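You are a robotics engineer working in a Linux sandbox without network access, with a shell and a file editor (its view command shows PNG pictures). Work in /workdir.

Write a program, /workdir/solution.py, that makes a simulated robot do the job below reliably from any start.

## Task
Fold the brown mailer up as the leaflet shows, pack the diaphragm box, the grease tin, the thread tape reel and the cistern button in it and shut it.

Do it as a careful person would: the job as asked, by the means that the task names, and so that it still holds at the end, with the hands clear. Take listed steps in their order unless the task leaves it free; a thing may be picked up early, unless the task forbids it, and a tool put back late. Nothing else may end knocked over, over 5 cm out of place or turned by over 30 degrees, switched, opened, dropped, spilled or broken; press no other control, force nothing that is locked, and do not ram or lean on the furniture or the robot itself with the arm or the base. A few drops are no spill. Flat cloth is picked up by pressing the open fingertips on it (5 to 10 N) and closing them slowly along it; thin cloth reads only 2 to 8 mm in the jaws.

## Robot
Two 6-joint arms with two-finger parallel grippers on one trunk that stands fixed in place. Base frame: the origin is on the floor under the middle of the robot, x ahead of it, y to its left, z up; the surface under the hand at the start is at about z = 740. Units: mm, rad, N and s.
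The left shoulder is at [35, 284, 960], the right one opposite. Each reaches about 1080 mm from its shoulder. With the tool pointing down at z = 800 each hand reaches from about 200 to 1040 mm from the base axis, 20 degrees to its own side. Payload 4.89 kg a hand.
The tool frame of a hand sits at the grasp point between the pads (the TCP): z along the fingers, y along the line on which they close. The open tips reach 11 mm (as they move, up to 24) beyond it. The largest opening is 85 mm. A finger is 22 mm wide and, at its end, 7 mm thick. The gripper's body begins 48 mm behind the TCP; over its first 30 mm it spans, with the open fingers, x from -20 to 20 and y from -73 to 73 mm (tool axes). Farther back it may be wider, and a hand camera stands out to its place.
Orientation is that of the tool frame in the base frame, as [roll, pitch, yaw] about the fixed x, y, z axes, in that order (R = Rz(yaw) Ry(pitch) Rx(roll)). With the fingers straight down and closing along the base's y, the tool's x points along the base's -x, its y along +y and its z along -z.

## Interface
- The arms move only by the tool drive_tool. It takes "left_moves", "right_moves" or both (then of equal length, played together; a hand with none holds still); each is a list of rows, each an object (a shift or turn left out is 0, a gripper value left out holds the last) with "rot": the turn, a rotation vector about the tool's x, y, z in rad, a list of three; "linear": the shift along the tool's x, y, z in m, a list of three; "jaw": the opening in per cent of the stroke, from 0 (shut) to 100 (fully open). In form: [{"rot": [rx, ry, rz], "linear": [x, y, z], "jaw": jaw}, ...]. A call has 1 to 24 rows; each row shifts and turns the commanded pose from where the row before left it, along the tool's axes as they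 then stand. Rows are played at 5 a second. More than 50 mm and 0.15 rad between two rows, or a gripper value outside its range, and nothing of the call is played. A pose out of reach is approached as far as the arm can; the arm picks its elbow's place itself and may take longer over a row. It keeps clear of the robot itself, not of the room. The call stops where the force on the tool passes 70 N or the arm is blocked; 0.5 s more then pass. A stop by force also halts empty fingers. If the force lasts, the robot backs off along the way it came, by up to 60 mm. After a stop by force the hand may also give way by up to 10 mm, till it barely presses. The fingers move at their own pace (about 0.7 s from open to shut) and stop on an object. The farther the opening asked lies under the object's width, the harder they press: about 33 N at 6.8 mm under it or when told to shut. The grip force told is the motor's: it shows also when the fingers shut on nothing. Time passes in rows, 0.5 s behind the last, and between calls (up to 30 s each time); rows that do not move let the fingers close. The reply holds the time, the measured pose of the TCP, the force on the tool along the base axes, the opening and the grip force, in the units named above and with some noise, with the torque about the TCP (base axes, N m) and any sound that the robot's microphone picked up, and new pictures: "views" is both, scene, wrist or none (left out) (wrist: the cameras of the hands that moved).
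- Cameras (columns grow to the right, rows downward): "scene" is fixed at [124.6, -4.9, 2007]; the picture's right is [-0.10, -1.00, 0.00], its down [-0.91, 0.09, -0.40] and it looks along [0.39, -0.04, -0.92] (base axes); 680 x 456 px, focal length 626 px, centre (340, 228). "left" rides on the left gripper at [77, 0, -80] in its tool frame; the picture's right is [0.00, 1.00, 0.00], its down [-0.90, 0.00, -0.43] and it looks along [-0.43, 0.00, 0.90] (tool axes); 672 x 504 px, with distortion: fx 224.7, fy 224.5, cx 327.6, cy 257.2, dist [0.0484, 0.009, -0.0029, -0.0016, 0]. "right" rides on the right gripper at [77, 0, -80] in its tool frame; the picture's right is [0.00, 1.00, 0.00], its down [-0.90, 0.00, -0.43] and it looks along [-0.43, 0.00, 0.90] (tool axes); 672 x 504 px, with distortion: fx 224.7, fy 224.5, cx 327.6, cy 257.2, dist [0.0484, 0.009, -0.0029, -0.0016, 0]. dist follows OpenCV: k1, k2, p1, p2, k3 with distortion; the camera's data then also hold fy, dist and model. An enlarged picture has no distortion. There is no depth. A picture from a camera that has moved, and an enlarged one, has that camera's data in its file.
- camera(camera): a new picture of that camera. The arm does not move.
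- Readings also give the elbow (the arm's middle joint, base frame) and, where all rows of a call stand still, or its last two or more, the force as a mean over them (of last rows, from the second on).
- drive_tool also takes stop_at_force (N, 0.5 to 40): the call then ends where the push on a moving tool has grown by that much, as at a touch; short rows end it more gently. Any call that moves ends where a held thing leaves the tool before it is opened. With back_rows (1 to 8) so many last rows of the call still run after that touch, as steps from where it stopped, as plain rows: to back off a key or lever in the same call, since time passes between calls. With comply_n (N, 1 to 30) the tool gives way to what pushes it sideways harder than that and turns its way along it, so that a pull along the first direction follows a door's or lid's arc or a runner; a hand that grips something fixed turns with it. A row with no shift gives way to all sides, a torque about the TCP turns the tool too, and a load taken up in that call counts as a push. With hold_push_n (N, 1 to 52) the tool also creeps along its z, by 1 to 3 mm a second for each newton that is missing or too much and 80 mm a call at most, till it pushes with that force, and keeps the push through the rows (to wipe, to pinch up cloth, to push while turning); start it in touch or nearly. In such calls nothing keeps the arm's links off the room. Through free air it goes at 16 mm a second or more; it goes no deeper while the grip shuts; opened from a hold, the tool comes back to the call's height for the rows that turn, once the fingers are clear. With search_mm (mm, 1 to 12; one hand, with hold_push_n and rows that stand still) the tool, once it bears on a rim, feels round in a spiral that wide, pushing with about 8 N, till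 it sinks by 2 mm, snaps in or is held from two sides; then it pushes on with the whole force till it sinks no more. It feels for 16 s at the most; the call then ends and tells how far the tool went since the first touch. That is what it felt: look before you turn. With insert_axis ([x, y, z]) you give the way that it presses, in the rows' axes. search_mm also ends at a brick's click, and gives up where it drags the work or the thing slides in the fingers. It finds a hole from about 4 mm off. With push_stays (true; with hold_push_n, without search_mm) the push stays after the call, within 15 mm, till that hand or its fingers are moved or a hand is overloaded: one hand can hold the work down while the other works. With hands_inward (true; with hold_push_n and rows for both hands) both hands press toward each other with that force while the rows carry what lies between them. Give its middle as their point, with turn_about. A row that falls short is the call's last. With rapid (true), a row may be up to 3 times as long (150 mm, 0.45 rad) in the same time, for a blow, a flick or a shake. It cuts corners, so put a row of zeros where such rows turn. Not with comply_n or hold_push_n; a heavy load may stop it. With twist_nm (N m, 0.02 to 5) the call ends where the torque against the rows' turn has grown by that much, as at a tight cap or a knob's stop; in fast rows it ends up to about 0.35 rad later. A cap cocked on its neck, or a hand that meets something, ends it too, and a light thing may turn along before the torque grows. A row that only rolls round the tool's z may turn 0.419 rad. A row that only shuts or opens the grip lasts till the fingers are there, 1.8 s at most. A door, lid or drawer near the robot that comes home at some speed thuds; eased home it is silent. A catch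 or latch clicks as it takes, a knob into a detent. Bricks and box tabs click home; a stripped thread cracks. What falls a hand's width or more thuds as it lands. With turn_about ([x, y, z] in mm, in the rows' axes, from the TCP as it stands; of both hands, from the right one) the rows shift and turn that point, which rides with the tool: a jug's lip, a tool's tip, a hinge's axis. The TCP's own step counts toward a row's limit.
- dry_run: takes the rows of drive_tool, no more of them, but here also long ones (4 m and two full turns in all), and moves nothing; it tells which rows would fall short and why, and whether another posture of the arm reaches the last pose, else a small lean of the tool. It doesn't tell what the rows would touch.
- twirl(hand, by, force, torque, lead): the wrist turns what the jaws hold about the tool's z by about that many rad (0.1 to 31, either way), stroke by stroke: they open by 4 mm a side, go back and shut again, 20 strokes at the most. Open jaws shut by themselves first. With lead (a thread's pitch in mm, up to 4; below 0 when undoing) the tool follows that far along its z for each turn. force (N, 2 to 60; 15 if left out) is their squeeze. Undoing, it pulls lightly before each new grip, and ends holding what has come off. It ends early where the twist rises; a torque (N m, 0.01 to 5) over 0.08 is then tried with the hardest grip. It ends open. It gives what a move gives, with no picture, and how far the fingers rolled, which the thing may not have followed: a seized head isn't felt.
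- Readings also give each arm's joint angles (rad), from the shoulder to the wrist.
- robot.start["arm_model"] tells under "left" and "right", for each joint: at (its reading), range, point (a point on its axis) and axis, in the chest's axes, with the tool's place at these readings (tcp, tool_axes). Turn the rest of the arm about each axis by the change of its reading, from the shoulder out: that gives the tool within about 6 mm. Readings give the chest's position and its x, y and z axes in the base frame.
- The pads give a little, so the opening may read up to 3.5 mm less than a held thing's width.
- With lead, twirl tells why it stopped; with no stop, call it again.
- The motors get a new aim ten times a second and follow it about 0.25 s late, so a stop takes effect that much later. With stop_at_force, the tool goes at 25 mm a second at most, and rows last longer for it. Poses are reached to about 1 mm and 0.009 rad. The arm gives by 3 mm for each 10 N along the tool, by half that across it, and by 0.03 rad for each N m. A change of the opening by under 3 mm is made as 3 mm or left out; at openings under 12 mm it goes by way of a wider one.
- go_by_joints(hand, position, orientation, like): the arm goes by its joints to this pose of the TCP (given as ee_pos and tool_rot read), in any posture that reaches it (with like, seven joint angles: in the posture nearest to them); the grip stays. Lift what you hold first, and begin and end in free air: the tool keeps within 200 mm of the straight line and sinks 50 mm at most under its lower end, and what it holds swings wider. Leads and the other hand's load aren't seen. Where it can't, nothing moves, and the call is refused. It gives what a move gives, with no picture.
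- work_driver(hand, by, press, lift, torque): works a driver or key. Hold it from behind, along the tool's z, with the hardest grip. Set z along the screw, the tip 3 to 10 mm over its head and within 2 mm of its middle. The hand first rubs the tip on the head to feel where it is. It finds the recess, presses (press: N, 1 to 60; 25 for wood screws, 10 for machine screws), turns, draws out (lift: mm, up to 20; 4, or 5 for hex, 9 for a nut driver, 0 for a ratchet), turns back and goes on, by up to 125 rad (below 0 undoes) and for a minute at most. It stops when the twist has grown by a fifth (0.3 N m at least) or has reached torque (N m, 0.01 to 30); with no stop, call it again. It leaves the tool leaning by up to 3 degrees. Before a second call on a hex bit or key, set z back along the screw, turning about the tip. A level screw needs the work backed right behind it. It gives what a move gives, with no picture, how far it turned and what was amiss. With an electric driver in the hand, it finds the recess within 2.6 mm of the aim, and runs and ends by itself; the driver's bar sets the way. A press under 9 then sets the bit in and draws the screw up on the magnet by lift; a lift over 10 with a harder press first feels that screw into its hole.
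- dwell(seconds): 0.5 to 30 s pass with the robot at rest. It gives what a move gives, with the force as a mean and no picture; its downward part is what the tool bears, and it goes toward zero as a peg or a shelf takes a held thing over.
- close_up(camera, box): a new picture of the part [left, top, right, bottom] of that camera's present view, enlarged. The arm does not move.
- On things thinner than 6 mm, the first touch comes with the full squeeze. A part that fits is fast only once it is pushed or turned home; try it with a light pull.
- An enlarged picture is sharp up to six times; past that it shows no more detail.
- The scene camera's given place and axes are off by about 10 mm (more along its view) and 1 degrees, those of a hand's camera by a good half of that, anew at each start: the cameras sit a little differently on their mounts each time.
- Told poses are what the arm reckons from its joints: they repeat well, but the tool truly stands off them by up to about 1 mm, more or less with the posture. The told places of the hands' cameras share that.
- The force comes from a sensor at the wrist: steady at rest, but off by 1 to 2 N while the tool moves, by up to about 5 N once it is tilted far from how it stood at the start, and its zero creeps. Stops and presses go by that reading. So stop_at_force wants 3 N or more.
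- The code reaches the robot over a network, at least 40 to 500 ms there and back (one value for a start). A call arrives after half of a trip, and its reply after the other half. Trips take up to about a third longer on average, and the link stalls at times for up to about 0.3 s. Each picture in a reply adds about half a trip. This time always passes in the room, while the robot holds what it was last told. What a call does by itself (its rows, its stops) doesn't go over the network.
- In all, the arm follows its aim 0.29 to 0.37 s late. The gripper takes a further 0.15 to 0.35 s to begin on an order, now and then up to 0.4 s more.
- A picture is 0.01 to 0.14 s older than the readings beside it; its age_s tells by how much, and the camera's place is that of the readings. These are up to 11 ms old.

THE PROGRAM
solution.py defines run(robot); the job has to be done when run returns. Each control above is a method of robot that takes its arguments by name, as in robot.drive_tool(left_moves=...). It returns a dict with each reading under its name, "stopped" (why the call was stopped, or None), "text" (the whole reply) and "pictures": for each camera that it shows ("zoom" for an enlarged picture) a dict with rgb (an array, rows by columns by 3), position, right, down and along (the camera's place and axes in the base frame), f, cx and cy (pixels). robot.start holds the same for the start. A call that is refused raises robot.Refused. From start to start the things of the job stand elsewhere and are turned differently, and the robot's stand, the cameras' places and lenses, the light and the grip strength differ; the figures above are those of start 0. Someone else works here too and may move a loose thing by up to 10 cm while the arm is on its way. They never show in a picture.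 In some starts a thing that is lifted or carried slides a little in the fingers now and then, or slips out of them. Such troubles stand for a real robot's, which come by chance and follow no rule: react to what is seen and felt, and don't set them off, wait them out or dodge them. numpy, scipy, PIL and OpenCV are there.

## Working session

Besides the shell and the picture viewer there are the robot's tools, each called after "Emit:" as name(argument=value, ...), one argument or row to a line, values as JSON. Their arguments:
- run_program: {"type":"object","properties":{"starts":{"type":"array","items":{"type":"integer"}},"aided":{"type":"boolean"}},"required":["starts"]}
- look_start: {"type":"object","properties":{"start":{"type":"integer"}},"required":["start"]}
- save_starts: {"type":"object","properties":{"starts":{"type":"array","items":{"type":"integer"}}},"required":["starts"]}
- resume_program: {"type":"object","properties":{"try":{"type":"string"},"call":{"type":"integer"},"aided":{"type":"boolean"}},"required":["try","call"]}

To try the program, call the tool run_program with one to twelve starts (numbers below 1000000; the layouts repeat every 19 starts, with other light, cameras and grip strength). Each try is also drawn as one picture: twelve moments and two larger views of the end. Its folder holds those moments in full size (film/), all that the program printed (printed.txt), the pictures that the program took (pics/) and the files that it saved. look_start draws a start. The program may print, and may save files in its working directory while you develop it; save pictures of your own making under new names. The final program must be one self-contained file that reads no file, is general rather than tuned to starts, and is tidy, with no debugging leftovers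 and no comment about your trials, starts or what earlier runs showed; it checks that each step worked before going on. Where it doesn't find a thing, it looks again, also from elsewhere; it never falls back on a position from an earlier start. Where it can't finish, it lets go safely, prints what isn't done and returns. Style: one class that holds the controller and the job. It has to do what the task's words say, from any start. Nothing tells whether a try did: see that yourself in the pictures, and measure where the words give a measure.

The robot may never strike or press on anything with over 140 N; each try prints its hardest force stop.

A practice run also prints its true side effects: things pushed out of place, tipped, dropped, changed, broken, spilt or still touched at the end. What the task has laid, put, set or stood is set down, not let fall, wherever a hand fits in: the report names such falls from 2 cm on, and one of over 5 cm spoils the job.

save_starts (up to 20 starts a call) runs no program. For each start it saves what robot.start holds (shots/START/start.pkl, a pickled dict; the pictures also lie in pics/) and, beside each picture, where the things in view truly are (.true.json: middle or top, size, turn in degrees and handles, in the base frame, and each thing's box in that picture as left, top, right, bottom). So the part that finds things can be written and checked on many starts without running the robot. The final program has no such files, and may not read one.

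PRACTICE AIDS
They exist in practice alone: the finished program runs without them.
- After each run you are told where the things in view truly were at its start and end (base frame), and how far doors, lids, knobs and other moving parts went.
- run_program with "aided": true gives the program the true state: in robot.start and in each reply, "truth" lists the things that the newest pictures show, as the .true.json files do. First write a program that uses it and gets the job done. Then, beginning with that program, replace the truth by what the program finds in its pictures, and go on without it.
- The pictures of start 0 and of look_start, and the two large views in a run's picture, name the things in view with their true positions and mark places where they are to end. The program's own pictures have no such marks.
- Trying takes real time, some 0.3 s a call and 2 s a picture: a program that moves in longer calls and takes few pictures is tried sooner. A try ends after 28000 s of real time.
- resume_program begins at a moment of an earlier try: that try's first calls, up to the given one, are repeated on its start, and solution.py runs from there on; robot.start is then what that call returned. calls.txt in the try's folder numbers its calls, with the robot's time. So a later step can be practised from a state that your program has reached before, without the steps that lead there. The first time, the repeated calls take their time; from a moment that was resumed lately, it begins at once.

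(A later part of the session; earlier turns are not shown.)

Emit:
run_program(
  starts=[169,170,171,172,173,174,175,176,177,178,179,180],
  aided=false,
)

```text
start 169: the program ran to its end; ended at 765 s after 372 calls; force stops 0; side effects: none; picture: runs/059_start169/film.png
truly, at the start (base frame, mm): brown mailer middle [605.0, -138.0, 741.0], turned -128.0 degrees; diaphragm box middle [795.0, 137.0, 749.0], turned -149.0 degrees; brown mailer inside top [609.0, -141.0, 743.0], turned -128.0 degrees; grease tin middle [545.0, 195.0, 749.0], turned -157.0 degrees; thread tape reel middle [525.0, -441.0, 748.0], turned -56.0 degrees; cistern button middle [636.0, -421.0, 749.0], turned -61.0 degrees; brown mailer right inner wall middle [500.0, -274.0, 741.0], turned to 0.0 degrees (shut 90.0, open 0.0); brown mailer right back ear middle [597.0, -277.0, 741.0], turned to 0.0 degrees (shut 90.0, open 0.0); brown mailer right wall top middle [516.0, -253.0, 741.0], turned to 0.0 degrees (shut 90.0, open 0.0); brown mailer left inner wall middle [711.0, -3.0, 741.0], turned to 0.0 degrees (shut 90.0, open 0.0); brown mailer left front ear middle [613.0, 1.0, 741.0], turned to -0.0 degrees (shut 90.0, open 0.0); brown mailer right lid wing middle [671.0, -316.0, 741.0], turned to 0.0 degrees (shut 90.0, open 0.0); brown mailer right outer wall middle [533.0, -231.0, 741.0], turned to -0.0 degrees (shut 90.0, open 0.0); brown mailer left wall top middle [695.0, -24.0, 741.0], turned to 0.0 degrees (shut 90.0, open 0.0); brown mailer left outer wall middle [678.0, -46.0, 741.0], turned to -0.0 degrees (shut 90.0, open 0.0); brown mailer right front ear middle [473.0, -180.0, 741.0], turned to -0.0 degrees (shut 90.0, open 0.0)
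truly, at the end (base frame, mm): brown mailer middle [511.0, 41.0, 741.0], turned -93.0 degrees; brown mailer right wall top middle [507.0, -49.0, 790.0], turned to 90.1 degrees (shut 90.0, open 0.0); brown mailer left wall top middle [515.0, 131.0, 790.0], turned to 90.1 degrees (shut 90.0, open 0.0); brown mailer right outer wall middle [507.0, -53.0, 766.0], turned to 89.4 degrees (shut 90.0, open 0.0); brown mailer left outer wall middle [515.0, 134.0, 766.0], turned to 89.4 degrees (shut 90.0, open 0.0); brown mailer right lid wing middle [507.0, -40.0, 770.0], turned to 94.6 degrees (shut 90.0, open 0.0); brown mailer right inner wall middle [507.0, -46.0, 766.0], turned to 89.0 degrees (shut 90.0, open 0.0); brown mailer left inner wall middle [515.0, 127.0, 766.0], turned to 89.1 degrees (shut 90.0, open 0.0); brown mailer left lid wing middle [514.0, 119.0, 770.0], turned to 102.9 degrees (shut 90.0, open 0.0); brown mailer lid middle [511.0, 41.0, 787.0], turned to 90.9 degrees (shut 90.0, open 0.0); brown mailer front wall middle [454.0, 43.0, 765.0], turned to 89.0 degrees (shut 90.0, open 0.0); brown mailer tuck flap middle [457.0, 43.0, 764.0], turned to 88.5 degrees (shut 90.0, open 0.0); brown mailer back wall middle [567.0, 38.0, 766.0], turned to 91.5 degrees (shut 90.0, open 0.0)
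truly, parts that move: brown mailer right inner wall turns from 90 (shut) to 0 (open) degrees: 0 at the start, 0 to 109.4 on the way, 89 at the end; brown mailer right back ear turns from 90 (shut) to 0 (open) degrees: 0 at the start, -78.4 to 151.6 on the way, 89.5 at the end; brown mailer right wall top turns from 90 (shut) to 0 (open) degrees: 0 at the start, 0 to 98.7 on the way, 90.1 at the end; brown mailer left inner wall turns from 90 (shut) to 0 (open) degrees: 0 at the start, 0 to 108.6 on the way, 89.1 at the end; brown mailer left front ear turns from 90 (shut) to 0 (open) degrees: -0 at the start, -74.8 to 159.3 on the way, 89.5 at the end; brown mailer right lid wing turns from 90 (shut) to 0 (open) degrees: 0 at the start, -35.2 to 172 on the way, 94.6 at the end; brown mailer right outer wall turns from 90 (shut) to 0 (open) degrees: -0 at the start, -0 to 90.6 on the way, 89.4 at the end; brown mailer left wall top turns from 90 (shut) to 0 (open) degrees: 0 at the start, -0.6 to 99.2 on the way, 90.1 at the end
The mailer is folded, packed and shut.

start 170: the program ran to its end; ended at 764 s after 340 calls; force stops 0; side effects: none; picture: runs/059_start170/film.png
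truly, at the start (base frame, mm): brown mailer middle [656.0, 37.0, 741.0], turned -76.0 degrees; diaphragm box middle [865.0, 408.0, 749.0], turned -35.0 degrees; brown mailer inside top [660.0, 38.0, 743.0], turned -76.0 degrees; grease tin middle [636.0, 511.0, 749.0], turned -24.0 degrees; thread tape reel middle [636.0, -249.0, 748.0], turned 114.0 degrees; cistern button middle [795.0, -183.0, 749.0], turned -34.0 degrees; brown mailer right inner wall middle [696.0, -130.0, 741.0], turned to 0.0 degrees (shut 90.0, open 0.0); brown mailer right wall top middle [690.0, -104.0, 741.0], turned to 0.0 degrees (shut 90.0, open 0.0); brown mailer right front ear middle [606.0, -93.0, 741.0], turned to -0.0 degrees (shut 90.0, open 0.0); brown mailer right outer wall middle [684.0, -77.0, 741.0], turned to -0.0 degrees (shut 90.0, open 0.0); brown mailer right back ear middle [760.0, -56.0, 741.0], turned to 0.0 degrees (shut 90.0, open 0.0); brown mailer left inner wall middle [615.0, 204.0, 741.0], turned to 0.0 degrees (shut 90.0, open 0.0); brown mailer front wall middle [578.0, 18.0, 741.0], turned to 0.0 degrees (shut 90.0, open 0.0); brown mailer left wall top middle [621.0, 177.0, 741.0], turned to 0.0 degrees (shut 90.0, open 0.0); brown mailer right lid wing middle [836.0, -21.0, 741.0], turned to 0.0 degrees (shut 90.0, open 0.0); brown mailer left outer wall middle [628.0, 151.0, 741.0], turned to -0.0 degrees (shut 90.0, open 0.0)
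truly, at the end (base frame, mm): brown mailer left wall top middle [612.0, 138.0, 789.0], turned to 90.6 degrees (shut 90.0, open 0.0); brown mailer right wall top middle [608.0, -43.0, 790.0], turned to 90.5 degrees (shut 90.0, open 0.0); brown mailer left outer wall middle [612.0, 141.0, 766.0], turned to 89.4 degrees (shut 90.0, open 0.0); brown mailer right outer wall middle [608.0, -46.0, 766.0], turned to 89.4 degrees (shut 90.0, open 0.0); brown mailer left inner wall middle [612.0, 134.0, 766.0], turned to 88.5 degrees (shut 90.0, open 0.0); brown mailer left lid wing middle [611.0, 126.0, 771.0], turned to 102.9 degrees (shut 90.0, open 0.0); brown mailer right lid wing middle [608.0, -33.0, 770.0], turned to 95.6 degrees (shut 90.0, open 0.0); brown mailer right inner wall middle [608.0, -39.0, 766.0], turned to 88.7 degrees (shut 90.0, open 0.0); brown mailer lid middle [611.0, 47.0, 787.0], turned to 90.8 degrees (shut 90.0, open 0.0); brown mailer front wall middle [553.0, 49.0, 765.0], turned to 89.1 degrees (shut 90.0, open 0.0); brown mailer tuck flap middle [556.0, 48.0, 765.0], turned to 88.7 degrees (shut 90.0, open 0.0); brown mailer back wall middle [666.0, 46.0, 766.0], turned to 91.4 degrees (shut 90.0, open 0.0)
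truly, parts that move: brown mailer right inner wall turns from 90 (shut) to 0 (open) degrees: 0 at the start, 0 to 109 on the way, 88.7 at the end; brown mailer right wall top turns from 90 (shut) to 0 (open) degrees: 0 at the start, 0 to 98.7 on the way, 90.5 at the end; brown mailer right front ear turns from 90 (shut) to 0 (open) degrees: -0 at the start, -78.9 to 162.3 on the way, 89.5 at the end; brown mailer right outer wall turns from 90 (shut) to 0 (open) degrees: -0 at the start, -0 to 90.6 on the way, 89.4 at the end; brown mailer right back ear turns from 90 (shut) to 0 (open) degrees: 0 at the start, -77.7 to 155.7 on the way, 89.5 at the end; brown mailer left inner wall turns from 90 (shut) to 0 (open) degrees: 0 at the start, 0 to 109.8 on the way, 88.5 at the end; brown mailer front wall turns from 90 (shut) to 0 (open) degrees: 0 at the start, -2.8 to 160.8 on the way, 89.1 at the end; brown mailer left wall top turns from 90 (shut) to 0 (open) degrees: 0 at the start, -0.5 to 99.4 on the way, 90.6 at the end
The mailer is folded, packed and shut.

start 171: the program ran to its end; ended at 880 s after 393 calls; force stops 0; side effects: none; picture: runs/059_start171/film.png
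truly, at the start (base frame, mm): brown mailer middle [535.0, 37.0, 741.0], turned -104.0 degrees; diaphragm box middle [437.0, 273.0, 749.0], turned 145.0 degrees; brown mailer inside top [539.0, 36.0, 743.0], turned -104.0 degrees; grease tin middle [745.0, 180.0, 749.0], turned -62.0 degrees; thread tape reel middle [576.0, -262.0, 748.0], turned -103.0 degrees; cistern button middle [686.0, -256.0, 749.0], turned -88.0 degrees; brown mailer left inner wall middle [576.0, 203.0, 741.0], turned to 0.0 degrees (shut 90.0, open 0.0); brown mailer left wall top middle [570.0, 177.0, 741.0], turned to 0.0 degrees (shut 90.0, open 0.0); brown mailer left back ear middle [639.0, 129.0, 741.0], turned to 0.0 degrees (shut 90.0, open 0.0); brown mailer left outer wall middle [563.0, 151.0, 741.0], turned to 0.0 degrees (shut 90.0, open 0.0); brown mailer left lid wing middle [715.0, 94.0, 741.0], turned to 0.0 degrees (shut 90.0, open 0.0); brown mailer right lid wing middle [667.0, -99.0, 741.0], turned to 0.0 degrees (shut 90.0, open 0.0); brown mailer left front ear middle [485.0, 167.0, 741.0], turned to -0.0 degrees (shut 90.0, open 0.0); brown mailer right back ear middle [584.0, -93.0, 741.0], turned to 0.0 degrees (shut 90.0, open 0.0); brown mailer right inner wall middle [493.0, -130.0, 741.0], turned to 0.0 degrees (shut 90.0, open 0.0); brown mailer back wall middle [613.0, 17.0, 741.0], turned to -0.0 degrees (shut 90.0, open 0.0)
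truly, at the end (base frame, mm): brown mailer middle [466.0, 41.0, 741.0], turned -92.0 degrees; brown mailer inside top [470.0, 41.0, 743.0], turned -92.0 degrees; brown mailer left wall top middle [469.0, 132.0, 789.0], turned to 90.9 degrees (shut 90.0, open 0.0); brown mailer right wall top middle [463.0, -49.0, 789.0], turned to 92.1 degrees (shut 90.0, open 0.0); brown mailer right outer wall middle [463.0, -52.0, 766.0], turned to 89.4 degrees (shut 90.0, open 0.0); brown mailer left outer wall middle [469.0, 135.0, 766.0], turned to 89.4 degrees (shut 90.0, open 0.0); brown mailer right lid wing middle [462.0, -39.0, 771.0], turned to 95.4 degrees (shut 90.0, open 0.0); brown mailer left lid wing middle [467.0, 120.0, 772.0], turned to 103.0 degrees (shut 90.0, open 0.0); brown mailer left inner wall middle [468.0, 128.0, 766.0], turned to 88.3 degrees (shut 90.0, open 0.0); brown mailer right inner wall middle [463.0, -45.0, 766.0], turned to 87.0 degrees (shut 90.0, open 0.0); brown mailer lid middle [466.0, 41.0, 788.0], turned to 89.6 degrees (shut 90.0, open 0.0); brown mailer tuck flap middle [412.0, 43.0, 767.0], turned to 89.9 degrees (shut 90.0, open 0.0); brown mailer front wall middle [409.0, 43.0, 765.0], turned to 89.0 degrees (shut 90.0, open 0.0); brown mailer back wall middle [522.0, 40.0, 766.0], turned to 91.5 degrees (shut 90.0, open 0.0)
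truly, parts that move: brown mailer left inner wall turns from 90 (shut) to 0 (open) degrees: 0 at the start, 0 to 109 on the way, 88.3 at the end; brown mailer left wall top turns from 90 (shut) to 0 (open) degrees: 0 at the start, -0.6 to 99.2 on the way, 90.9 at the end; brown mailer left back ear turns from 90 (shut) to 0 (open) degrees: 0 at the start, -78.2 to 159.4 on the way, 89.5 at the end; brown mailer left outer wall turns from 90 (shut) to 0 (open) degrees: 0 at the start, -0.1 to 90.6 on the way, 89.4 at the end; brown mailer left lid wing turns from 90 (shut) to 0 (open) degrees: 0 at the start, -35.6 to 172 on the way, 103 at the end; brown mailer right lid wing turns from 90 (shut) to 0 (open) degrees: 0 at the start, -35.9 to 172 on the way, 95.4 at the end; brown mailer left front ear turns from 90 (shut) to 0 (open) degrees: -0 at the start, -78.9 to 161.1 on the way, 89.5 at the end; brown mailer right back ear turns from 90 (shut) to 0 (open) degrees: 0 at the start, -78.2 to 158.6 on the way, 89.5 at the end
Packing the diaphragm box: stopped in row 5 (left hand): the held thing left the tool; the commanded pose is now the measured one
The mailer is folded, packed and shut.

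start 172: the program ran to its end; ended at 765 s after 374 calls; force stops 0; side effects: none; picture: runs/059_start172/film.png
truly, at the start (base frame, mm): brown mailer middle [685.0, -229.0, 741.0], turned -106.0 degrees; diaphragm box middle [701.0, 196.0, 749.0], turned 27.0 degrees; brown mailer inside top [689.0, -230.0, 743.0], turned -106.0 degrees; grease tin middle [916.0, -53.0, 749.0], turned -158.0 degrees; thread tape reel middle [690.0, -480.0, 748.0], turned -83.0 degrees; cistern button middle [772.0, -493.0, 749.0], turned 54.0 degrees; brown mailer left front ear middle [640.0, -97.0, 741.0], turned to -0.0 degrees (shut 90.0, open 0.0); brown mailer right front ear middle [578.0, -318.0, 741.0], turned to -0.0 degrees (shut 90.0, open 0.0); brown mailer left inner wall middle [731.0, -64.0, 741.0], turned to 0.0 degrees (shut 90.0, open 0.0); brown mailer left wall top middle [724.0, -89.0, 741.0], turned to 0.0 degrees (shut 90.0, open 0.0); brown mailer right inner wall middle [638.0, -394.0, 741.0], turned to 0.0 degrees (shut 90.0, open 0.0); brown mailer right wall top middle [646.0, -368.0, 741.0], turned to 0.0 degrees (shut 90.0, open 0.0); brown mailer left outer wall middle [717.0, -116.0, 741.0], turned to -0.0 degrees (shut 90.0, open 0.0); brown mailer right outer wall middle [653.0, -342.0, 741.0], turned to -0.0 degrees (shut 90.0, open 0.0); brown mailer front wall middle [608.0, -207.0, 741.0], turned to 0.0 degrees (shut 90.0, open 0.0); brown mailer right back ear middle [730.0, -361.0, 741.0], turned to 0.0 degrees (shut 90.0, open 0.0)
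truly, at the end (base frame, mm): brown mailer left wall top middle [667.0, 129.0, 789.0], turned to 90.6 degrees (shut 90.0, open 0.0); brown mailer right wall top middle [664.0, -51.0, 789.0], turned to 91.3 degrees (shut 90.0, open 0.0); brown mailer left outer wall middle [667.0, 132.0, 766.0], turned to 89.4 degrees (shut 90.0, open 0.0); brown mailer right outer wall middle [664.0, -55.0, 766.0], turned to 89.4 degrees (shut 90.0, open 0.0); brown mailer right lid wing middle [663.0, -42.0, 771.0], turned to 94.2 degrees (shut 90.0, open 0.0); brown mailer left lid wing middle [666.0, 117.0, 772.0], turned to 103.1 degrees (shut 90.0, open 0.0); brown mailer left inner wall middle [667.0, 125.0, 766.0], turned to 88.5 degrees (shut 90.0, open 0.0); brown mailer right inner wall middle [664.0, -48.0, 766.0], turned to 87.8 degrees (shut 90.0, open 0.0); brown mailer lid middle [666.0, 39.0, 788.0], turned to 89.6 degrees (shut 90.0, open 0.0); brown mailer tuck flap middle [612.0, 39.0, 767.0], turned to 89.9 degrees (shut 90.0, open 0.0); brown mailer front wall middle [609.0, 40.0, 765.0], turned to 89.0 degrees (shut 90.0, open 0.0); brown mailer back wall middle [722.0, 38.0, 766.0], turned to 91.4 degrees (shut 90.0, open 0.0)
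truly, parts that move: brown mailer left front ear turns from 90 (shut) to 0 (open) degrees: -0 at the start, -78.9 to 159.9 on the way, 89.5 at the end; brown mailer right front ear turns from 90 (shut) to 0 (open) degrees: -0 at the start, -78.9 to 160.8 on the way, 89.5 at the end; brown mailer left inner wall turns from 90 (shut) to 0 (open) degrees: 0 at the start, 0 to 109.6 on the way, 88.5 at the end; brown mailer left wall top turns from 90 (shut) to 0 (open) degrees: 0 at the start, -0.6 to 99.1 on the way, 90.6 at the end; brown mailer right inner wall turns from 90 (shut) to 0 (open) degrees: 0 at the start, 0 to 108.8 on the way, 87.8 at the end; brown mailer right wall top turns from 90 (shut) to 0 (open) degrees: 0 at the start, 0 to 98.7 on the way, 91.3 at the end; brown mailer left outer wall turns from 90 (shut) to 0 (open) degrees: -0 at the start, -0.1 to 90.6 on the way, 89.4 at the end; brown mailer right outer wall turns from 90 (shut) to 0 (open) degrees: -0 at the start, -0 to 90.6 on the way, 89.4 at the end
The mailer is folded, packed and shut.

start 173: the program ran to its end; ended at 699 s after 341 calls; force stops 0; side effects: none; picture: runs/059_start173/film.png
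truly, at the start (base frame, mm): brown mailer middle [567.0, 23.0, 741.0], turned -58.0 degrees; diaphragm box middle [640.0, 393.0, 749.0], turned -18.0 degrees; brown mailer inside top [570.0, 25.0, 743.0], turned -58.0 degrees; grease tin middle [547.0, 288.0, 749.0], turned 73.0 degrees; thread tape reel middle [582.0, -389.0, 748.0], turned 57.0 degrees; cistern button middle [696.0, -296.0, 749.0], turned 82.0 degrees; brown mailer right inner wall middle [658.0, -123.0, 741.0], turned to 0.0 degrees (shut 90.0, open 0.0); brown mailer right wall top middle [644.0, -100.0, 741.0], turned to 0.0 degrees (shut 90.0, open 0.0); brown mailer right outer wall middle [629.0, -77.0, 741.0], turned to -0.0 degrees (shut 90.0, open 0.0); brown mailer right front ear middle [560.0, -116.0, 741.0], turned to -0.0 degrees (shut 90.0, open 0.0); brown mailer left back ear middle [574.0, 162.0, 741.0], turned to 0.0 degrees (shut 90.0, open 0.0); brown mailer right back ear middle [695.0, -33.0, 741.0], turned to 0.0 degrees (shut 90.0, open 0.0); brown mailer left inner wall middle [476.0, 168.0, 741.0], turned to 0.0 degrees (shut 90.0, open 0.0); brown mailer left lid wing middle [652.0, 192.0, 741.0], turned to 0.0 degrees (shut 90.0, open 0.0); brown mailer left wall top middle [491.0, 146.0, 741.0], turned to 0.0 degrees (shut 90.0, open 0.0); brown mailer left outer wall middle [505.0, 122.0, 741.0], turned to -0.0 degrees (shut 90.0, open 0.0)
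truly, at the end (base frame, mm): brown mailer left wall top middle [514.0, 144.0, 789.0], turned to 91.2 degrees (shut 90.0, open 0.0); brown mailer right wall top middle [511.0, -36.0, 790.0], turned to 90.3 degrees (shut 90.0, open 0.0); brown mailer left outer wall middle [514.0, 147.0, 766.0], turned to 89.4 degrees (shut 90.0, open 0.0); brown mailer right outer wall middle [511.0, -40.0, 766.0], turned to 89.4 degrees (shut 90.0, open 0.0); brown mailer left inner wall middle [514.0, 140.0, 766.0], turned to 87.9 degrees (shut 90.0, open 0.0); brown mailer right lid wing middle [510.0, -27.0, 770.0], turned to 94.3 degrees (shut 90.0, open 0.0); brown mailer right inner wall middle [511.0, -33.0, 766.0], turned to 88.8 degrees (shut 90.0, open 0.0); brown mailer left lid wing middle [513.0, 132.0, 770.0], turned to 103.0 degrees (shut 90.0, open 0.0); brown mailer lid middle [513.0, 54.0, 787.0], turned to 90.9 degrees (shut 90.0, open 0.0); brown mailer front wall middle [455.0, 55.0, 765.0], turned to 89.0 degrees (shut 90.0, open 0.0); brown mailer tuck flap middle [458.0, 55.0, 764.0], turned to 88.6 degrees (shut 90.0, open 0.0); brown mailer back wall middle [568.0, 53.0, 766.0], turned to 91.5 degrees (shut 90.0, open 0.0)
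truly, parts that move: brown mailer right inner wall turns from 90 (shut) to 0 (open) degrees: 0 at the start, 0 to 109 on the way, 88.8 at the end; brown mailer right wall top turns from 90 (shut) to 0 (open) degrees: 0 at the start, 0 to 98.8 on the way, 90.3 at the end; brown mailer right outer wall turns from 90 (shut) to 0 (open) degrees: -0 at the start, -0.1 to 90.6 on the way, 89.4 at the end; brown mailer right front ear turns from 90 (shut) to 0 (open) degrees: -0 at the start, -78.9 to 161.1 on the way, 89.5 at the end; brown mailer left back ear turns from 90 (shut) to 0 (open) degrees: 0 at the start, -78.8 to 157.5 on the way, 89.5 at the end; brown mailer right back ear turns from 90 (shut) to 0 (open) degrees: 0 at the start, -78.8 to 156.3 on the way, 89.5 at the end; brown mailer left inner wall turns from 90 (shut) to 0 (open) degrees: 0 at the start, 0 to 108.4 on the way, 87.9 at the end; brown mailer left lid wing turns from 90 (shut) to 0 (open) degrees: 0 at the start, -35.4 to 172 on the way, 103 at the end
The mailer is folded, packed and shut.

start 174: the program ran to its end; ended at 752 s after 373 calls; force stops 0; side effects: none; picture: runs/059_start174/film.png
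truly, at the start (base frame, mm): brown mailer middle [759.0, 26.0, 741.0], turned -12.0 degrees; diaphragm box middle [674.0, 349.0, 749.0], turned 34.0 degrees; brown mailer inside top [760.0, 29.0, 743.0], turned -12.0 degrees; grease tin middle [535.0, 202.0, 749.0], turned 34.0 degrees; thread tape reel middle [602.0, -330.0, 748.0], turned 131.0 degrees; cistern button middle [882.0, -295.0, 749.0], turned 41.0 degrees; brown mailer left back ear middle [664.0, 127.0, 741.0], turned to 0.0 degrees (shut 90.0, open 0.0); brown mailer left inner wall middle [591.0, 61.0, 741.0], turned to 0.0 degrees (shut 90.0, open 0.0); brown mailer left lid wing middle [695.0, 204.0, 741.0], turned to 0.0 degrees (shut 90.0, open 0.0); brown mailer left wall top middle [618.0, 55.0, 741.0], turned to 0.0 degrees (shut 90.0, open 0.0); brown mailer front wall middle [743.0, -53.0, 741.0], turned to 0.0 degrees (shut 90.0, open 0.0); brown mailer left outer wall middle [644.0, 50.0, 741.0], turned to -0.0 degrees (shut 90.0, open 0.0); brown mailer left front ear middle [631.0, -29.0, 741.0], turned to -0.0 degrees (shut 90.0, open 0.0); brown mailer right front ear middle [855.0, -75.0, 741.0], turned to -0.0 degrees (shut 90.0, open 0.0); brown mailer lid middle [792.0, 182.0, 741.0], turned to -0.0 degrees (shut 90.0, open 0.0); brown mailer back wall middle [776.0, 104.0, 741.0], turned to -0.0 degrees (shut 90.0, open 0.0)
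truly, at the end (base frame, mm): brown mailer left wall top middle [565.0, 143.0, 789.0], turned to 91.2 degrees (shut 90.0, open 0.0); brown mailer right wall top middle [562.0, -38.0, 789.0], turned to 91.1 degrees (shut 90.0, open 0.0); brown mailer right outer wall middle [562.0, -41.0, 766.0], turned to 89.4 degrees (shut 90.0, open 0.0); brown mailer left outer wall middle [565.0, 146.0, 766.0], turned to 89.4 degrees (shut 90.0, open 0.0); brown mailer right lid wing middle [561.0, -29.0, 771.0], turned to 93.9 degrees (shut 90.0, open 0.0); brown mailer left inner wall middle [565.0, 139.0, 766.0], turned to 88.0 degrees (shut 90.0, open 0.0); brown mailer left lid wing middle [564.0, 130.0, 771.0], turned to 103.0 degrees (shut 90.0, open 0.0); brown mailer right inner wall middle [562.0, -34.0, 766.0], turned to 88.1 degrees (shut 90.0, open 0.0); brown mailer lid middle [564.0, 52.0, 788.0], turned to 90.1 degrees (shut 90.0, open 0.0); brown mailer tuck flap middle [510.0, 53.0, 766.0], turned to 89.4 degrees (shut 90.0, open 0.0); brown mailer front wall middle [507.0, 53.0, 765.0], turned to 89.1 degrees (shut 90.0, open 0.0); brown mailer back wall middle [619.0, 51.0, 766.0], turned to 91.4 degrees (shut 90.0, open 0.0)
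truly, parts that move: brown mailer left back ear turns from 90 (shut) to 0 (open) degrees: 0 at the start, -77.2 to 158.2 on the way, 89.5 at the end; brown mailer left inner wall turns from 90 (shut) to 0 (open) degrees: 0 at the start, -0.1 to 109.2 on the way, 88 at the end; brown mailer left lid wing turns from 90 (shut) to 0 (open) degrees: 0 at the start, -35.2 to 172 on the way, 103 at the end; brown mailer left wall top turns from 90 (shut) to 0 (open) degrees: 0 at the start, -0.5 to 99.3 on the way, 91.2 at the end; brown mailer front wall turns from 90 (shut) to 0 (open) degrees: 0 at the start, -2.6 to 161.2 on the way, 89.1 at the end; brown mailer left outer wall turns from 90 (shut) to 0 (open) degrees: -0 at the start, -0 to 90.6 on the way, 89.4 at the end; brown mailer left front ear turns from 90 (shut) to 0 (open) degrees: -0 at the start, -78.9 to 161.1 on the way, 89.5 at the end; brown mailer right front ear turns from 90 (shut) to 0 (open) degrees: -0 at the start, -78.9 to 161.4 on the way, 89.5 at the end
The mailer is folded, packed and shut.

start 175: the program ran to its end; ended at 857 s after 379 calls; force stops 0; side effects: none; picture: runs/059_start175/film.png
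truly, at the start (base frame, mm): brown mailer middle [694.0, -13.0, 741.0], turned 153.0 degrees; diaphragm box middle [589.0, 300.0, 749.0], turned -40.0 degrees; brown mailer inside top [693.0, -16.0, 743.0], turned 153.0 degrees; grease tin middle [754.0, 149.0, 749.0], turned 95.0 degrees; thread tape reel middle [758.0, -356.0, 748.0], turned -71.0 degrees; cistern button middle [651.0, -330.0, 749.0], turned -157.0 degrees; brown mailer tuck flap middle [588.0, -222.0, 741.0], turned to 0.0 degrees (shut 90.0, open 0.0); brown mailer lid middle [622.0, -155.0, 741.0], turned to -0.0 degrees (shut 90.0, open 0.0); brown mailer right front ear middle [628.0, 110.0, 741.0], turned to -0.0 degrees (shut 90.0, open 0.0); brown mailer left lid wing middle [710.0, -202.0, 741.0], turned to 0.0 degrees (shut 90.0, open 0.0); brown mailer right lid wing middle [533.0, -112.0, 741.0], turned to 0.0 degrees (shut 90.0, open 0.0); brown mailer right wall top middle [565.0, 53.0, 741.0], turned to 0.0 degrees (shut 90.0, open 0.0); brown mailer right outer wall middle [590.0, 40.0, 741.0], turned to -0.0 degrees (shut 90.0, open 0.0); brown mailer right inner wall middle [541.0, 65.0, 741.0], turned to 0.0 degrees (shut 90.0, open 0.0); brown mailer front wall middle [731.0, 59.0, 741.0], turned to 0.0 degrees (shut 90.0, open 0.0); brown mailer back wall middle [658.0, -85.0, 741.0], turned to -0.0 degrees (shut 90.0, open 0.0)
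truly, at the end (base frame, mm): brown mailer middle [516.0, 55.0, 741.0], turned -91.0 degrees; brown mailer left wall top middle [518.0, 145.0, 789.0], turned to 90.7 degrees (shut 90.0, open 0.0); brown mailer right wall top middle [515.0, -35.0, 790.0], turned to 89.8 degrees (shut 90.0, open 0.0); brown mailer left outer wall middle [518.0, 149.0, 766.0], turned to 89.4 degrees (shut 90.0, open 0.0); brown mailer right outer wall middle [515.0, -38.0, 766.0], turned to 89.4 degrees (shut 90.0, open 0.0); brown mailer left inner wall middle [518.0, 141.0, 766.0], turned to 88.5 degrees (shut 90.0, open 0.0); brown mailer right inner wall middle [515.0, -31.0, 766.0], turned to 89.3 degrees (shut 90.0, open 0.0); brown mailer right lid wing middle [515.0, -25.0, 770.0], turned to 95.3 degrees (shut 90.0, open 0.0); brown mailer left lid wing middle [517.0, 133.0, 770.0], turned to 103.0 degrees (shut 90.0, open 0.0); brown mailer lid middle [517.0, 55.0, 787.0], turned to 91.0 degrees (shut 90.0, open 0.0); brown mailer front wall middle [460.0, 56.0, 765.0], turned to 89.1 degrees (shut 90.0, open 0.0); brown mailer tuck flap middle [463.0, 56.0, 764.0], turned to 88.5 degrees (shut 90.0, open 0.0); brown mailer back wall middle [572.0, 54.0, 766.0], turned to 91.4 degrees (shut 90.0, open 0.0)
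truly, parts that move: brown mailer tuck flap turns from 90 (shut) to 0 (open) degrees: 0 at the start, 0 to 118.7 on the way, 88.5 at the end; brown mailer lid turns from 90 (shut) to 0 (open) degrees: -0 at the start, -0.8 to 91 on the way, 91 at the end; brown mailer right front ear turns from 90 (shut) to 0 (open) degrees: -0 at the start, -78.9 to 159.8 on the way, 89.5 at the end; brown mailer left lid wing turns from 90 (shut) to 0 (open) degrees: 0 at the start, -35.2 to 172 on the way, 103 at the end; brown mailer right lid wing turns from 90 (shut) to 0 (open) degrees: 0 at the start, -35.5 to 172 on the way, 95.3 at the end; brown mailer right wall top turns from 90 (shut) to 0 (open) degrees: 0 at the start, -0.1 to 98.8 on the way, 89.8 at the end; brown mailer right outer wall turns from 90 (shut) to 0 (open) degrees: -0 at the start, -0 to 90.6 on the way, 89.4 at the end; brown mailer right inner wall turns from 90 (shut) to 0 (open) degrees: 0 at the start, 0 to 109.3 on the way, 89.3 at the end
The mailer is folded, packed and shut.

start 176: the program ran to its end; ended at 874 s after 381 calls; force stops 0; side effects: none; picture: runs/059_start176/film.png
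truly, at the start (base frame, mm): brown mailer middle [736.0, 55.0, 741.0], turned 65.0 degrees; diaphragm box middle [511.0, 268.0, 749.0], turned -72.0 degrees; brown mailer inside top [732.0, 57.0, 743.0], turned 65.0 degrees; grease tin middle [673.0, 355.0, 749.0], turned 136.0 degrees; thread tape reel middle [784.0, -314.0, 748.0], turned -174.0 degrees; cistern button middle [764.0, -197.0, 749.0], turned 16.0 degrees; brown mailer left inner wall middle [664.0, -101.0, 741.0], turned to 0.0 degrees (shut 90.0, open 0.0); brown mailer left back ear middle [616.0, -15.0, 741.0], turned to 0.0 degrees (shut 90.0, open 0.0); brown mailer left wall top middle [675.0, -76.0, 741.0], turned to 0.0 degrees (shut 90.0, open 0.0); brown mailer left outer wall middle [687.0, -52.0, 741.0], turned to -0.0 degrees (shut 90.0, open 0.0); brown mailer left lid wing middle [548.0, 33.0, 741.0], turned to 0.0 degrees (shut 90.0, open 0.0); brown mailer right lid wing middle [631.0, 213.0, 741.0], turned to 0.0 degrees (shut 90.0, open 0.0); brown mailer tuck flap middle [523.0, 154.0, 741.0], turned to 0.0 degrees (shut 90.0, open 0.0); brown mailer lid middle [591.0, 122.0, 741.0], turned to -0.0 degrees (shut 90.0, open 0.0); brown mailer left front ear middle [760.0, -82.0, 741.0], turned to -0.0 degrees (shut 90.0, open 0.0); brown mailer right back ear middle [712.0, 192.0, 741.0], turned to 0.0 degrees (shut 90.0, open 0.0)
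truly, at the end (base frame, mm): brown mailer middle [512.0, 51.0, 741.0], turned -90.0 degrees; brown mailer right wall top middle [512.0, -39.0, 789.0], turned to 91.5 degrees (shut 90.0, open 0.0); brown mailer left wall top middle [512.0, 141.0, 790.0], turned to 90.0 degrees (shut 90.0, open 0.0); brown mailer right outer wall middle [512.0, -42.0, 766.0], turned to 89.4 degrees (shut 90.0, open 0.0); brown mailer left outer wall middle [512.0, 145.0, 766.0], turned to 89.4 degrees (shut 90.0, open 0.0); brown mailer right lid wing middle [511.0, -29.0, 771.0], turned to 95.7 degrees (shut 90.0, open 0.0); brown mailer right inner wall middle [512.0, -35.0, 766.0], turned to 87.6 degrees (shut 90.0, open 0.0); brown mailer left inner wall middle [512.0, 138.0, 766.0], turned to 89.1 degrees (shut 90.0, open 0.0); brown mailer left lid wing middle [511.0, 129.0, 771.0], turned to 103.0 degrees (shut 90.0, open 0.0); brown mailer lid middle [512.0, 51.0, 788.0], turned to 90.1 degrees (shut 90.0, open 0.0); brown mailer tuck flap middle [458.0, 51.0, 766.0], turned to 89.4 degrees (shut 90.0, open 0.0); brown mailer front wall middle [455.0, 51.0, 765.0], turned to 89.0 degrees (shut 90.0, open 0.0); brown mailer back wall middle [568.0, 51.0, 766.0], turned to 91.4 degrees (shut 90.0, open 0.0)
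truly, parts that move: brown mailer left inner wall turns from 90 (shut) to 0 (open) degrees: 0 at the start, 0 to 109.4 on the way, 89.1 at the end; brown mailer left back ear turns from 90 (shut) to 0 (open) degrees: 0 at the start, -77.7 to 157.9 on the way, 89.5 at the end; brown mailer left wall top turns from 90 (shut) to 0 (open) degrees: 0 at the start, -0.6 to 98.9 on the way, 90 at the end; brown mailer left outer wall turns from 90 (shut) to 0 (open) degrees: -0 at the start, -0.1 to 90.6 on the way, 89.4 at the end; brown mailer left lid wing turns from 90 (shut) to 0 (open) degrees: 0 at the start, -35.4 to 172 on the way, 103 at the end; brown mailer right lid wing turns from 90 (shut) to 0 (open) degrees: 0 at the start, -35.5 to 172 on the way, 95.7 at the end; brown mailer tuck flap turns from 90 (shut) to 0 (open) degrees: 0 at the start, 0 to 118.7 on the way, 89.4 at the end; brown mailer lid turns from 90 (shut) to 0 (open) degrees: -0 at the start, -1.3 to 90.1 on the way, 90.1 at the end
The mailer is folded, packed and shut.

start 177: the program ran to its end; ended at 757 s after 375 calls; force stops 0; side effects: none; picture: runs/059_start177/film.png
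truly, at the start (base frame, mm): brown mailer middle [659.0, 110.0, 741.0], turned -76.0 degrees; diaphragm box middle [833.0, 322.0, 749.0], turned -34.0 degrees; brown mailer inside top [663.0, 111.0, 743.0], turned -76.0 degrees; grease tin middle [541.0, 469.0, 749.0], turned -89.0 degrees; thread tape reel middle [588.0, -285.0, 748.0], turned -179.0 degrees; cistern button middle [568.0, -124.0, 749.0], turned 110.0 degrees; brown mailer left inner wall middle [617.0, 277.0, 741.0], turned to 0.0 degrees (shut 90.0, open 0.0); brown mailer right front ear middle [610.0, -20.0, 741.0], turned to -0.0 degrees (shut 90.0, open 0.0); brown mailer left wall top middle [623.0, 251.0, 741.0], turned to 0.0 degrees (shut 90.0, open 0.0); brown mailer right inner wall middle [701.0, -56.0, 741.0], turned to 0.0 degrees (shut 90.0, open 0.0); brown mailer right wall top middle [695.0, -30.0, 741.0], turned to 0.0 degrees (shut 90.0, open 0.0); brown mailer left back ear middle [708.0, 241.0, 741.0], turned to 0.0 degrees (shut 90.0, open 0.0); brown mailer left outer wall middle [630.0, 224.0, 741.0], turned to -0.0 degrees (shut 90.0, open 0.0); brown mailer right outer wall middle [688.0, -4.0, 741.0], turned to -0.0 degrees (shut 90.0, open 0.0); brown mailer front wall middle [581.0, 90.0, 741.0], turned to 0.0 degrees (shut 90.0, open 0.0); brown mailer left lid wing middle [791.0, 246.0, 741.0], turned to 0.0 degrees (shut 90.0, open 0.0)
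truly, at the end (base frame, mm): brown mailer left wall top middle [566.0, 149.0, 789.0], turned to 91.3 degrees (shut 90.0, open 0.0); brown mailer right wall top middle [562.0, -31.0, 789.0], turned to 90.7 degrees (shut 90.0, open 0.0); brown mailer left outer wall middle [566.0, 153.0, 766.0], turned to 89.4 degrees (shut 90.0, open 0.0); brown mailer right outer wall middle [561.0, -34.0, 766.0], turned to 89.4 degrees (shut 90.0, open 0.0); brown mailer left inner wall middle [565.0, 145.0, 766.0], turned to 87.8 degrees (shut 90.0, open 0.0); brown mailer right lid wing middle [561.0, -22.0, 770.0], turned to 94.0 degrees (shut 90.0, open 0.0); brown mailer right inner wall middle [562.0, -27.0, 766.0], turned to 88.5 degrees (shut 90.0, open 0.0); brown mailer left lid wing middle [565.0, 137.0, 770.0], turned to 103.2 degrees (shut 90.0, open 0.0); brown mailer lid middle [564.0, 59.0, 787.0], turned to 91.0 degrees (shut 90.0, open 0.0); brown mailer front wall middle [507.0, 60.0, 765.0], turned to 89.0 degrees (shut 90.0, open 0.0); brown mailer tuck flap middle [510.0, 60.0, 764.0], turned to 88.5 degrees (shut 90.0, open 0.0); brown mailer back wall middle [619.0, 58.0, 766.0], turned to 91.4 degrees (shut 90.0, open 0.0)
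truly, parts that move: brown mailer left inner wall turns from 90 (shut) to 0 (open) degrees: 0 at the start, 0 to 109.1 on the way, 87.8 at the end; brown mailer right front ear turns from 90 (shut) to 0 (open) degrees: -0 at the start, -78.9 to 161.3 on the way, 89.5 at the end; brown mailer left wall top turns from 90 (shut) to 0 (open) degrees: 0 at the start, -0.6 to 99 on the way, 91.3 at the end; brown mailer right inner wall turns from 90 (shut) to 0 (open) degrees: 0 at the start, 0 to 108.9 on the way, 88.5 at the end; brown mailer right wall top turns from 90 (shut) to 0 (open) degrees: 0 at the start, 0 to 98.8 on the way, 90.7 at the end; brown mailer left back ear turns from 90 (shut) to 0 (open) degrees: 0 at the start, -77.9 to 158.4 on the way, 89.5 at the end; brown mailer left outer wall turns from 90 (shut) to 0 (open) degrees: -0 at the start, -0 to 90.6 on the way, 89.4 at the end; brown mailer right outer wall turns from 90 (shut) to 0 (open) degrees: -0 at the start, -0 to 90.6 on the way, 89.4 at the end
The mailer is folded, packed and shut.

start 178: the program ran to its end; ended at 690 s after 348 calls; force stops 0; side effects: none; picture: runs/059_start178/film.png
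truly, at the start (base frame, mm): brown mailer middle [725.0, 99.0, 741.0], turned -115.0 degrees; diaphragm box middle [891.0, 319.0, 749.0], turned -107.0 degrees; brown mailer inside top [729.0, 98.0, 743.0], turned -115.0 degrees; grease tin middle [655.0, 376.0, 749.0], turned -29.0 degrees; thread tape reel middle [688.0, -238.0, 748.0], turned 136.0 degrees; cistern button middle [563.0, -119.0, 749.0], turned -100.0 degrees; brown mailer right inner wall middle [652.0, -56.0, 741.0], turned to 0.0 degrees (shut 90.0, open 0.0); brown mailer right wall top middle [664.0, -32.0, 741.0], turned to 0.0 degrees (shut 90.0, open 0.0); brown mailer right back ear middle [748.0, -38.0, 741.0], turned to 0.0 degrees (shut 90.0, open 0.0); brown mailer right outer wall middle [675.0, -7.0, 741.0], turned to -0.0 degrees (shut 90.0, open 0.0); brown mailer right lid wing middle [829.0, -59.0, 741.0], turned to 0.0 degrees (shut 90.0, open 0.0); brown mailer right front ear middle [605.0, 29.0, 741.0], turned to -0.0 degrees (shut 90.0, open 0.0); brown mailer left front ear middle [701.0, 236.0, 741.0], turned to -0.0 degrees (shut 90.0, open 0.0); brown mailer front wall middle [652.0, 133.0, 741.0], turned to 0.0 degrees (shut 90.0, open 0.0); brown mailer back wall middle [798.0, 65.0, 741.0], turned to -0.0 degrees (shut 90.0, open 0.0); brown mailer lid middle [869.0, 32.0, 741.0], turned to -0.0 degrees (shut 90.0, open 0.0)
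truly, at the end (base frame, mm): brown mailer left wall top middle [617.0, 146.0, 790.0], turned to 90.5 degrees (shut 90.0, open 0.0); brown mailer right wall top middle [614.0, -34.0, 790.0], turned to 90.1 degrees (shut 90.0, open 0.0); brown mailer left outer wall middle [617.0, 149.0, 766.0], turned to 89.4 degrees (shut 90.0, open 0.0); brown mailer right outer wall middle [614.0, -38.0, 766.0], turned to 89.4 degrees (shut 90.0, open 0.0); brown mailer left inner wall middle [617.0, 142.0, 766.0], turned to 88.7 degrees (shut 90.0, open 0.0); brown mailer right lid wing middle [614.0, -24.0, 770.0], turned to 95.3 degrees (shut 90.0, open 0.0); brown mailer right inner wall middle [614.0, -30.0, 766.0], turned to 89.0 degrees (shut 90.0, open 0.0); brown mailer left lid wing middle [616.0, 134.0, 770.0], turned to 103.0 degrees (shut 90.0, open 0.0); brown mailer lid middle [616.0, 56.0, 787.0], turned to 91.0 degrees (shut 90.0, open 0.0); brown mailer front wall middle [559.0, 57.0, 765.0], turned to 89.1 degrees (shut 90.0, open 0.0); brown mailer tuck flap middle [562.0, 57.0, 764.0], turned to 88.5 degrees (shut 90.0, open 0.0); brown mailer back wall middle [671.0, 55.0, 766.0], turned to 91.4 degrees (shut 90.0, open 0.0)
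truly, parts that move: brown mailer right inner wall turns from 90 (shut) to 0 (open) degrees: 0 at the start, 0 to 109.3 on the way, 89 at the end; brown mailer right wall top turns from 90 (shut) to 0 (open) degrees: 0 at the start, 0 to 98.7 on the way, 90.1 at the end; brown mailer right back ear turns from 90 (shut) to 0 (open) degrees: 0 at the start, -76.9 to 158.3 on the way, 89.5 at the end; brown mailer right outer wall turns from 90 (shut) to 0 (open) degrees: -0 at the start, -0 to 90.6 on the way, 89.4 at the end; brown mailer right lid wing turns from 90 (shut) to 0 (open) degrees: 0 at the start, -35.7 to 172 on the way, 95.3 at the end; brown mailer right front ear turns from 90 (shut) to 0 (open) degrees: -0 at the start, -78.9 to 161.1 on the way, 89.5 at the end; brown mailer left front ear turns from 90 (shut) to 0 (open) degrees: -0 at the start, -78.9 to 159.4 on the way, 89.5 at the end; brown mailer front wall turns from 90 (shut) to 0 (open) degrees: 0 at the start, -2.9 to 161.1 on the way, 89.1 at the end
The mailer is folded, packed and shut.

start 179: the program ran to its end; ended at 838 s after 396 calls; force stops 0; side effects: none; picture: runs/059_start179/film.png
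truly, at the start (base frame, mm): brown mailer middle [778.0, -122.0, 741.0], turned 77.0 degrees; diaphragm box middle [996.0, 332.0, 749.0], turned -126.0 degrees; brown mailer inside top [774.0, -121.0, 743.0], turned 77.0 degrees; grease tin middle [792.0, 180.0, 749.0], turned 65.0 degrees; thread tape reel middle [644.0, -346.0, 748.0], turned 117.0 degrees; cistern button middle [813.0, -383.0, 749.0], turned 97.0 degrees; brown mailer left lid wing middle [599.0, -182.0, 741.0], turned to 0.0 degrees (shut 90.0, open 0.0); brown mailer left back ear middle [675.0, -216.0, 741.0], turned to 0.0 degrees (shut 90.0, open 0.0); brown mailer left inner wall middle [740.0, -289.0, 741.0], turned to 0.0 degrees (shut 90.0, open 0.0); brown mailer left wall top middle [746.0, -263.0, 741.0], turned to 0.0 degrees (shut 90.0, open 0.0); brown mailer tuck flap middle [549.0, -69.0, 741.0], turned to -0.0 degrees (shut 90.0, open 0.0); brown mailer lid middle [623.0, -86.0, 741.0], turned to -0.0 degrees (shut 90.0, open 0.0); brown mailer left outer wall middle [752.0, -236.0, 741.0], turned to -0.0 degrees (shut 90.0, open 0.0); brown mailer back wall middle [699.0, -104.0, 741.0], turned to -0.0 degrees (shut 90.0, open 0.0)
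truly, at the end (base frame, mm): brown mailer middle [663.0, 49.0, 741.0], turned -90.0 degrees; brown mailer right wall top middle [663.0, -41.0, 789.0], turned to 91.6 degrees (shut 90.0, open 0.0); brown mailer left wall top middle [663.0, 140.0, 790.0], turned to 90.1 degrees (shut 90.0, open 0.0); brown mailer right outer wall middle [663.0, -44.0, 766.0], turned to 89.4 degrees (shut 90.0, open 0.0); brown mailer left outer wall middle [663.0, 143.0, 766.0], turned to 89.4 degrees (shut 90.0, open 0.0); brown mailer right lid wing middle [663.0, -31.0, 770.0], turned to 94.4 degrees (shut 90.0, open 0.0); brown mailer right inner wall middle [663.0, -37.0, 766.0], turned to 87.5 degrees (shut 90.0, open 0.0); brown mailer left inner wall middle [663.0, 136.0, 766.0], turned to 89.0 degrees (shut 90.0, open 0.0); brown mailer left lid wing middle [662.0, 128.0, 770.0], turned to 103.2 degrees (shut 90.0, open 0.0); brown mailer lid middle [664.0, 49.0, 787.0], turned to 91.0 degrees (shut 90.0, open 0.0); brown mailer front wall middle [606.0, 49.0, 765.0], turned to 89.1 degrees (shut 90.0, open 0.0); brown mailer tuck flap middle [609.0, 49.0, 764.0], turned to 88.4 degrees (shut 90.0, open 0.0); brown mailer back wall middle [719.0, 50.0, 766.0], turned to 91.4 degrees (shut 90.0, open 0.0)
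truly, parts that move: brown mailer left lid wing turns from 90 (shut) to 0 (open) degrees: 0 at the start, -35.5 to 172 on the way, 103.2 at the end; brown mailer left back ear turns from 90 (shut) to 0 (open) degrees: 0 at the start, -77.7 to 156.6 on the way, 89.5 at the end; brown mailer left inner wall turns from 90 (shut) to 0 (open) degrees: 0 at the start, 0 to 109.3 on the way, 89 at the end; brown mailer left wall top turns from 90 (shut) to 0 (open) degrees: 0 at the start, -0.6 to 99.2 on the way, 90.1 at the end; brown mailer tuck flap turns from 90 (shut) to 0 (open) degrees: -0 at the start, -0 to 118.6 on the way, 88.4 at the end; brown mailer lid turns from 90 (shut) to 0 (open) degrees: -0 at the start, -2.3 to 91 on the way, 91 at the end; brown mailer left outer wall turns from 90 (shut) to 0 (open) degrees: -0 at the start, -0.1 to 90.6 on the way, 89.4 at the end; brown mailer back wall turns from 90 (shut) to 0 (open) degrees: -0 at the start, -0.1 to 162 on the way, 91.4 at the end
The mailer is folded, packed and shut.

start 180: the program ran to its end; ended at 682 s after 359 calls; force stops 0; side effects: none; picture: runs/059_start180/film.png
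truly, at the start (base frame, mm): brown mailer middle [571.0, 46.0, 741.0], turned -69.0 degrees; diaphragm box middle [614.0, 321.0, 749.0], turned -30.0 degrees; brown mailer inside top [574.0, 48.0, 743.0], turned -69.0 degrees; grease tin middle [705.0, 270.0, 749.0], turned 15.0 degrees; thread tape reel middle [571.0, -238.0, 748.0], turned -128.0 degrees; cistern button middle [740.0, -180.0, 749.0], turned 111.0 degrees; brown mailer right front ear middle [537.0, -89.0, 741.0], turned to -0.0 degrees (shut 90.0, open 0.0); brown mailer right wall top middle [622.0, -89.0, 741.0], turned to 0.0 degrees (shut 90.0, open 0.0); brown mailer right inner wall middle [632.0, -114.0, 741.0], turned to 0.0 degrees (shut 90.0, open 0.0); brown mailer right outer wall middle [613.0, -64.0, 741.0], turned to 0.0 degrees (shut 90.0, open 0.0); brown mailer left inner wall middle [509.0, 207.0, 741.0], turned to 0.0 degrees (shut 90.0, open 0.0); brown mailer left wall top middle [519.0, 182.0, 741.0], turned to 0.0 degrees (shut 90.0, open 0.0); brown mailer left back ear middle [604.0, 181.0, 741.0], turned to 0.0 degrees (shut 90.0, open 0.0); brown mailer left outer wall middle [529.0, 156.0, 741.0], turned to 0.0 degrees (shut 90.0, open 0.0); brown mailer front wall middle [496.0, 18.0, 741.0], turned to 0.0 degrees (shut 90.0, open 0.0); brown mailer left lid wing middle [686.0, 196.0, 741.0], turned to 0.0 degrees (shut 90.0, open 0.0)
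truly, at the end (base frame, mm): brown mailer middle [514.0, 55.0, 741.0], turned -92.0 degrees; brown mailer inside top [518.0, 55.0, 743.0], turned -92.0 degrees; brown mailer right wall top middle [512.0, -35.0, 789.0], turned to 91.5 degrees (shut 90.0, open 0.0); brown mailer left wall top middle [517.0, 146.0, 789.0], turned to 91.0 degrees (shut 90.0, open 0.0); brown mailer right outer wall middle [512.0, -38.0, 766.0], turned to 89.4 degrees (shut 90.0, open 0.0); brown mailer left outer wall middle [517.0, 149.0, 766.0], turned to 89.4 degrees (shut 90.0, open 0.0); brown mailer right lid wing middle [511.0, -25.0, 770.0], turned to 93.8 degrees (shut 90.0, open 0.0); brown mailer right inner wall middle [512.0, -31.0, 766.0], turned to 87.6 degrees (shut 90.0, open 0.0); brown mailer left inner wall middle [517.0, 142.0, 766.0], turned to 88.2 degrees (shut 90.0, open 0.0); brown mailer left lid wing middle [516.0, 134.0, 770.0], turned to 102.8 degrees (shut 90.0, open 0.0); brown mailer lid middle [515.0, 55.0, 787.0], turned to 91.0 degrees (shut 90.0, open 0.0); brown mailer front wall middle [457.0, 57.0, 765.0], turned to 89.1 degrees (shut 90.0, open 0.0); brown mailer tuck flap middle [460.0, 57.0, 764.0], turned to 88.5 degrees (shut 90.0, open 0.0); brown mailer back wall middle [570.0, 54.0, 766.0], turned to 91.4 degrees (shut 90.0, open 0.0)
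truly, parts that move: brown mailer right front ear turns from 90 (shut) to 0 (open) degrees: -0 at the start, -78.9 to 158.5 on the way, 89.5 at the end; brown mailer right wall top turns from 90 (shut) to 0 (open) degrees: 0 at the start, 0 to 98.7 on the way, 91.5 at the end; brown mailer right inner wall turns from 90 (shut) to 0 (open) degrees: 0 at the start, 0 to 102.7 on the way, 87.6 at the end; brown mailer right outer wall turns from 90 (shut) to 0 (open) degrees: 0 at the start, -0.1 to 90.5 on the way, 89.4 at the end; brown mailer left inner wall turns from 90 (shut) to 0 (open) degrees: 0 at the start, 0 to 109.5 on the way, 88.2 at the end; brown mailer left wall top turns from 90 (shut) to 0 (open) degrees: 0 at the start, -0.6 to 99.2 on the way, 91 at the end; brown mailer left back ear turns from 90 (shut) to 0 (open) degrees: 0 at the start, -76.8 to 160.1 on the way, 89.5 at the end; brown mailer left outer wall turns from 90 (shut) to 0 (open) degrees: 0 at the start, -0.1 to 90.6 on the way, 89.4 at the end
The mailer is folded, packed and shut.
```

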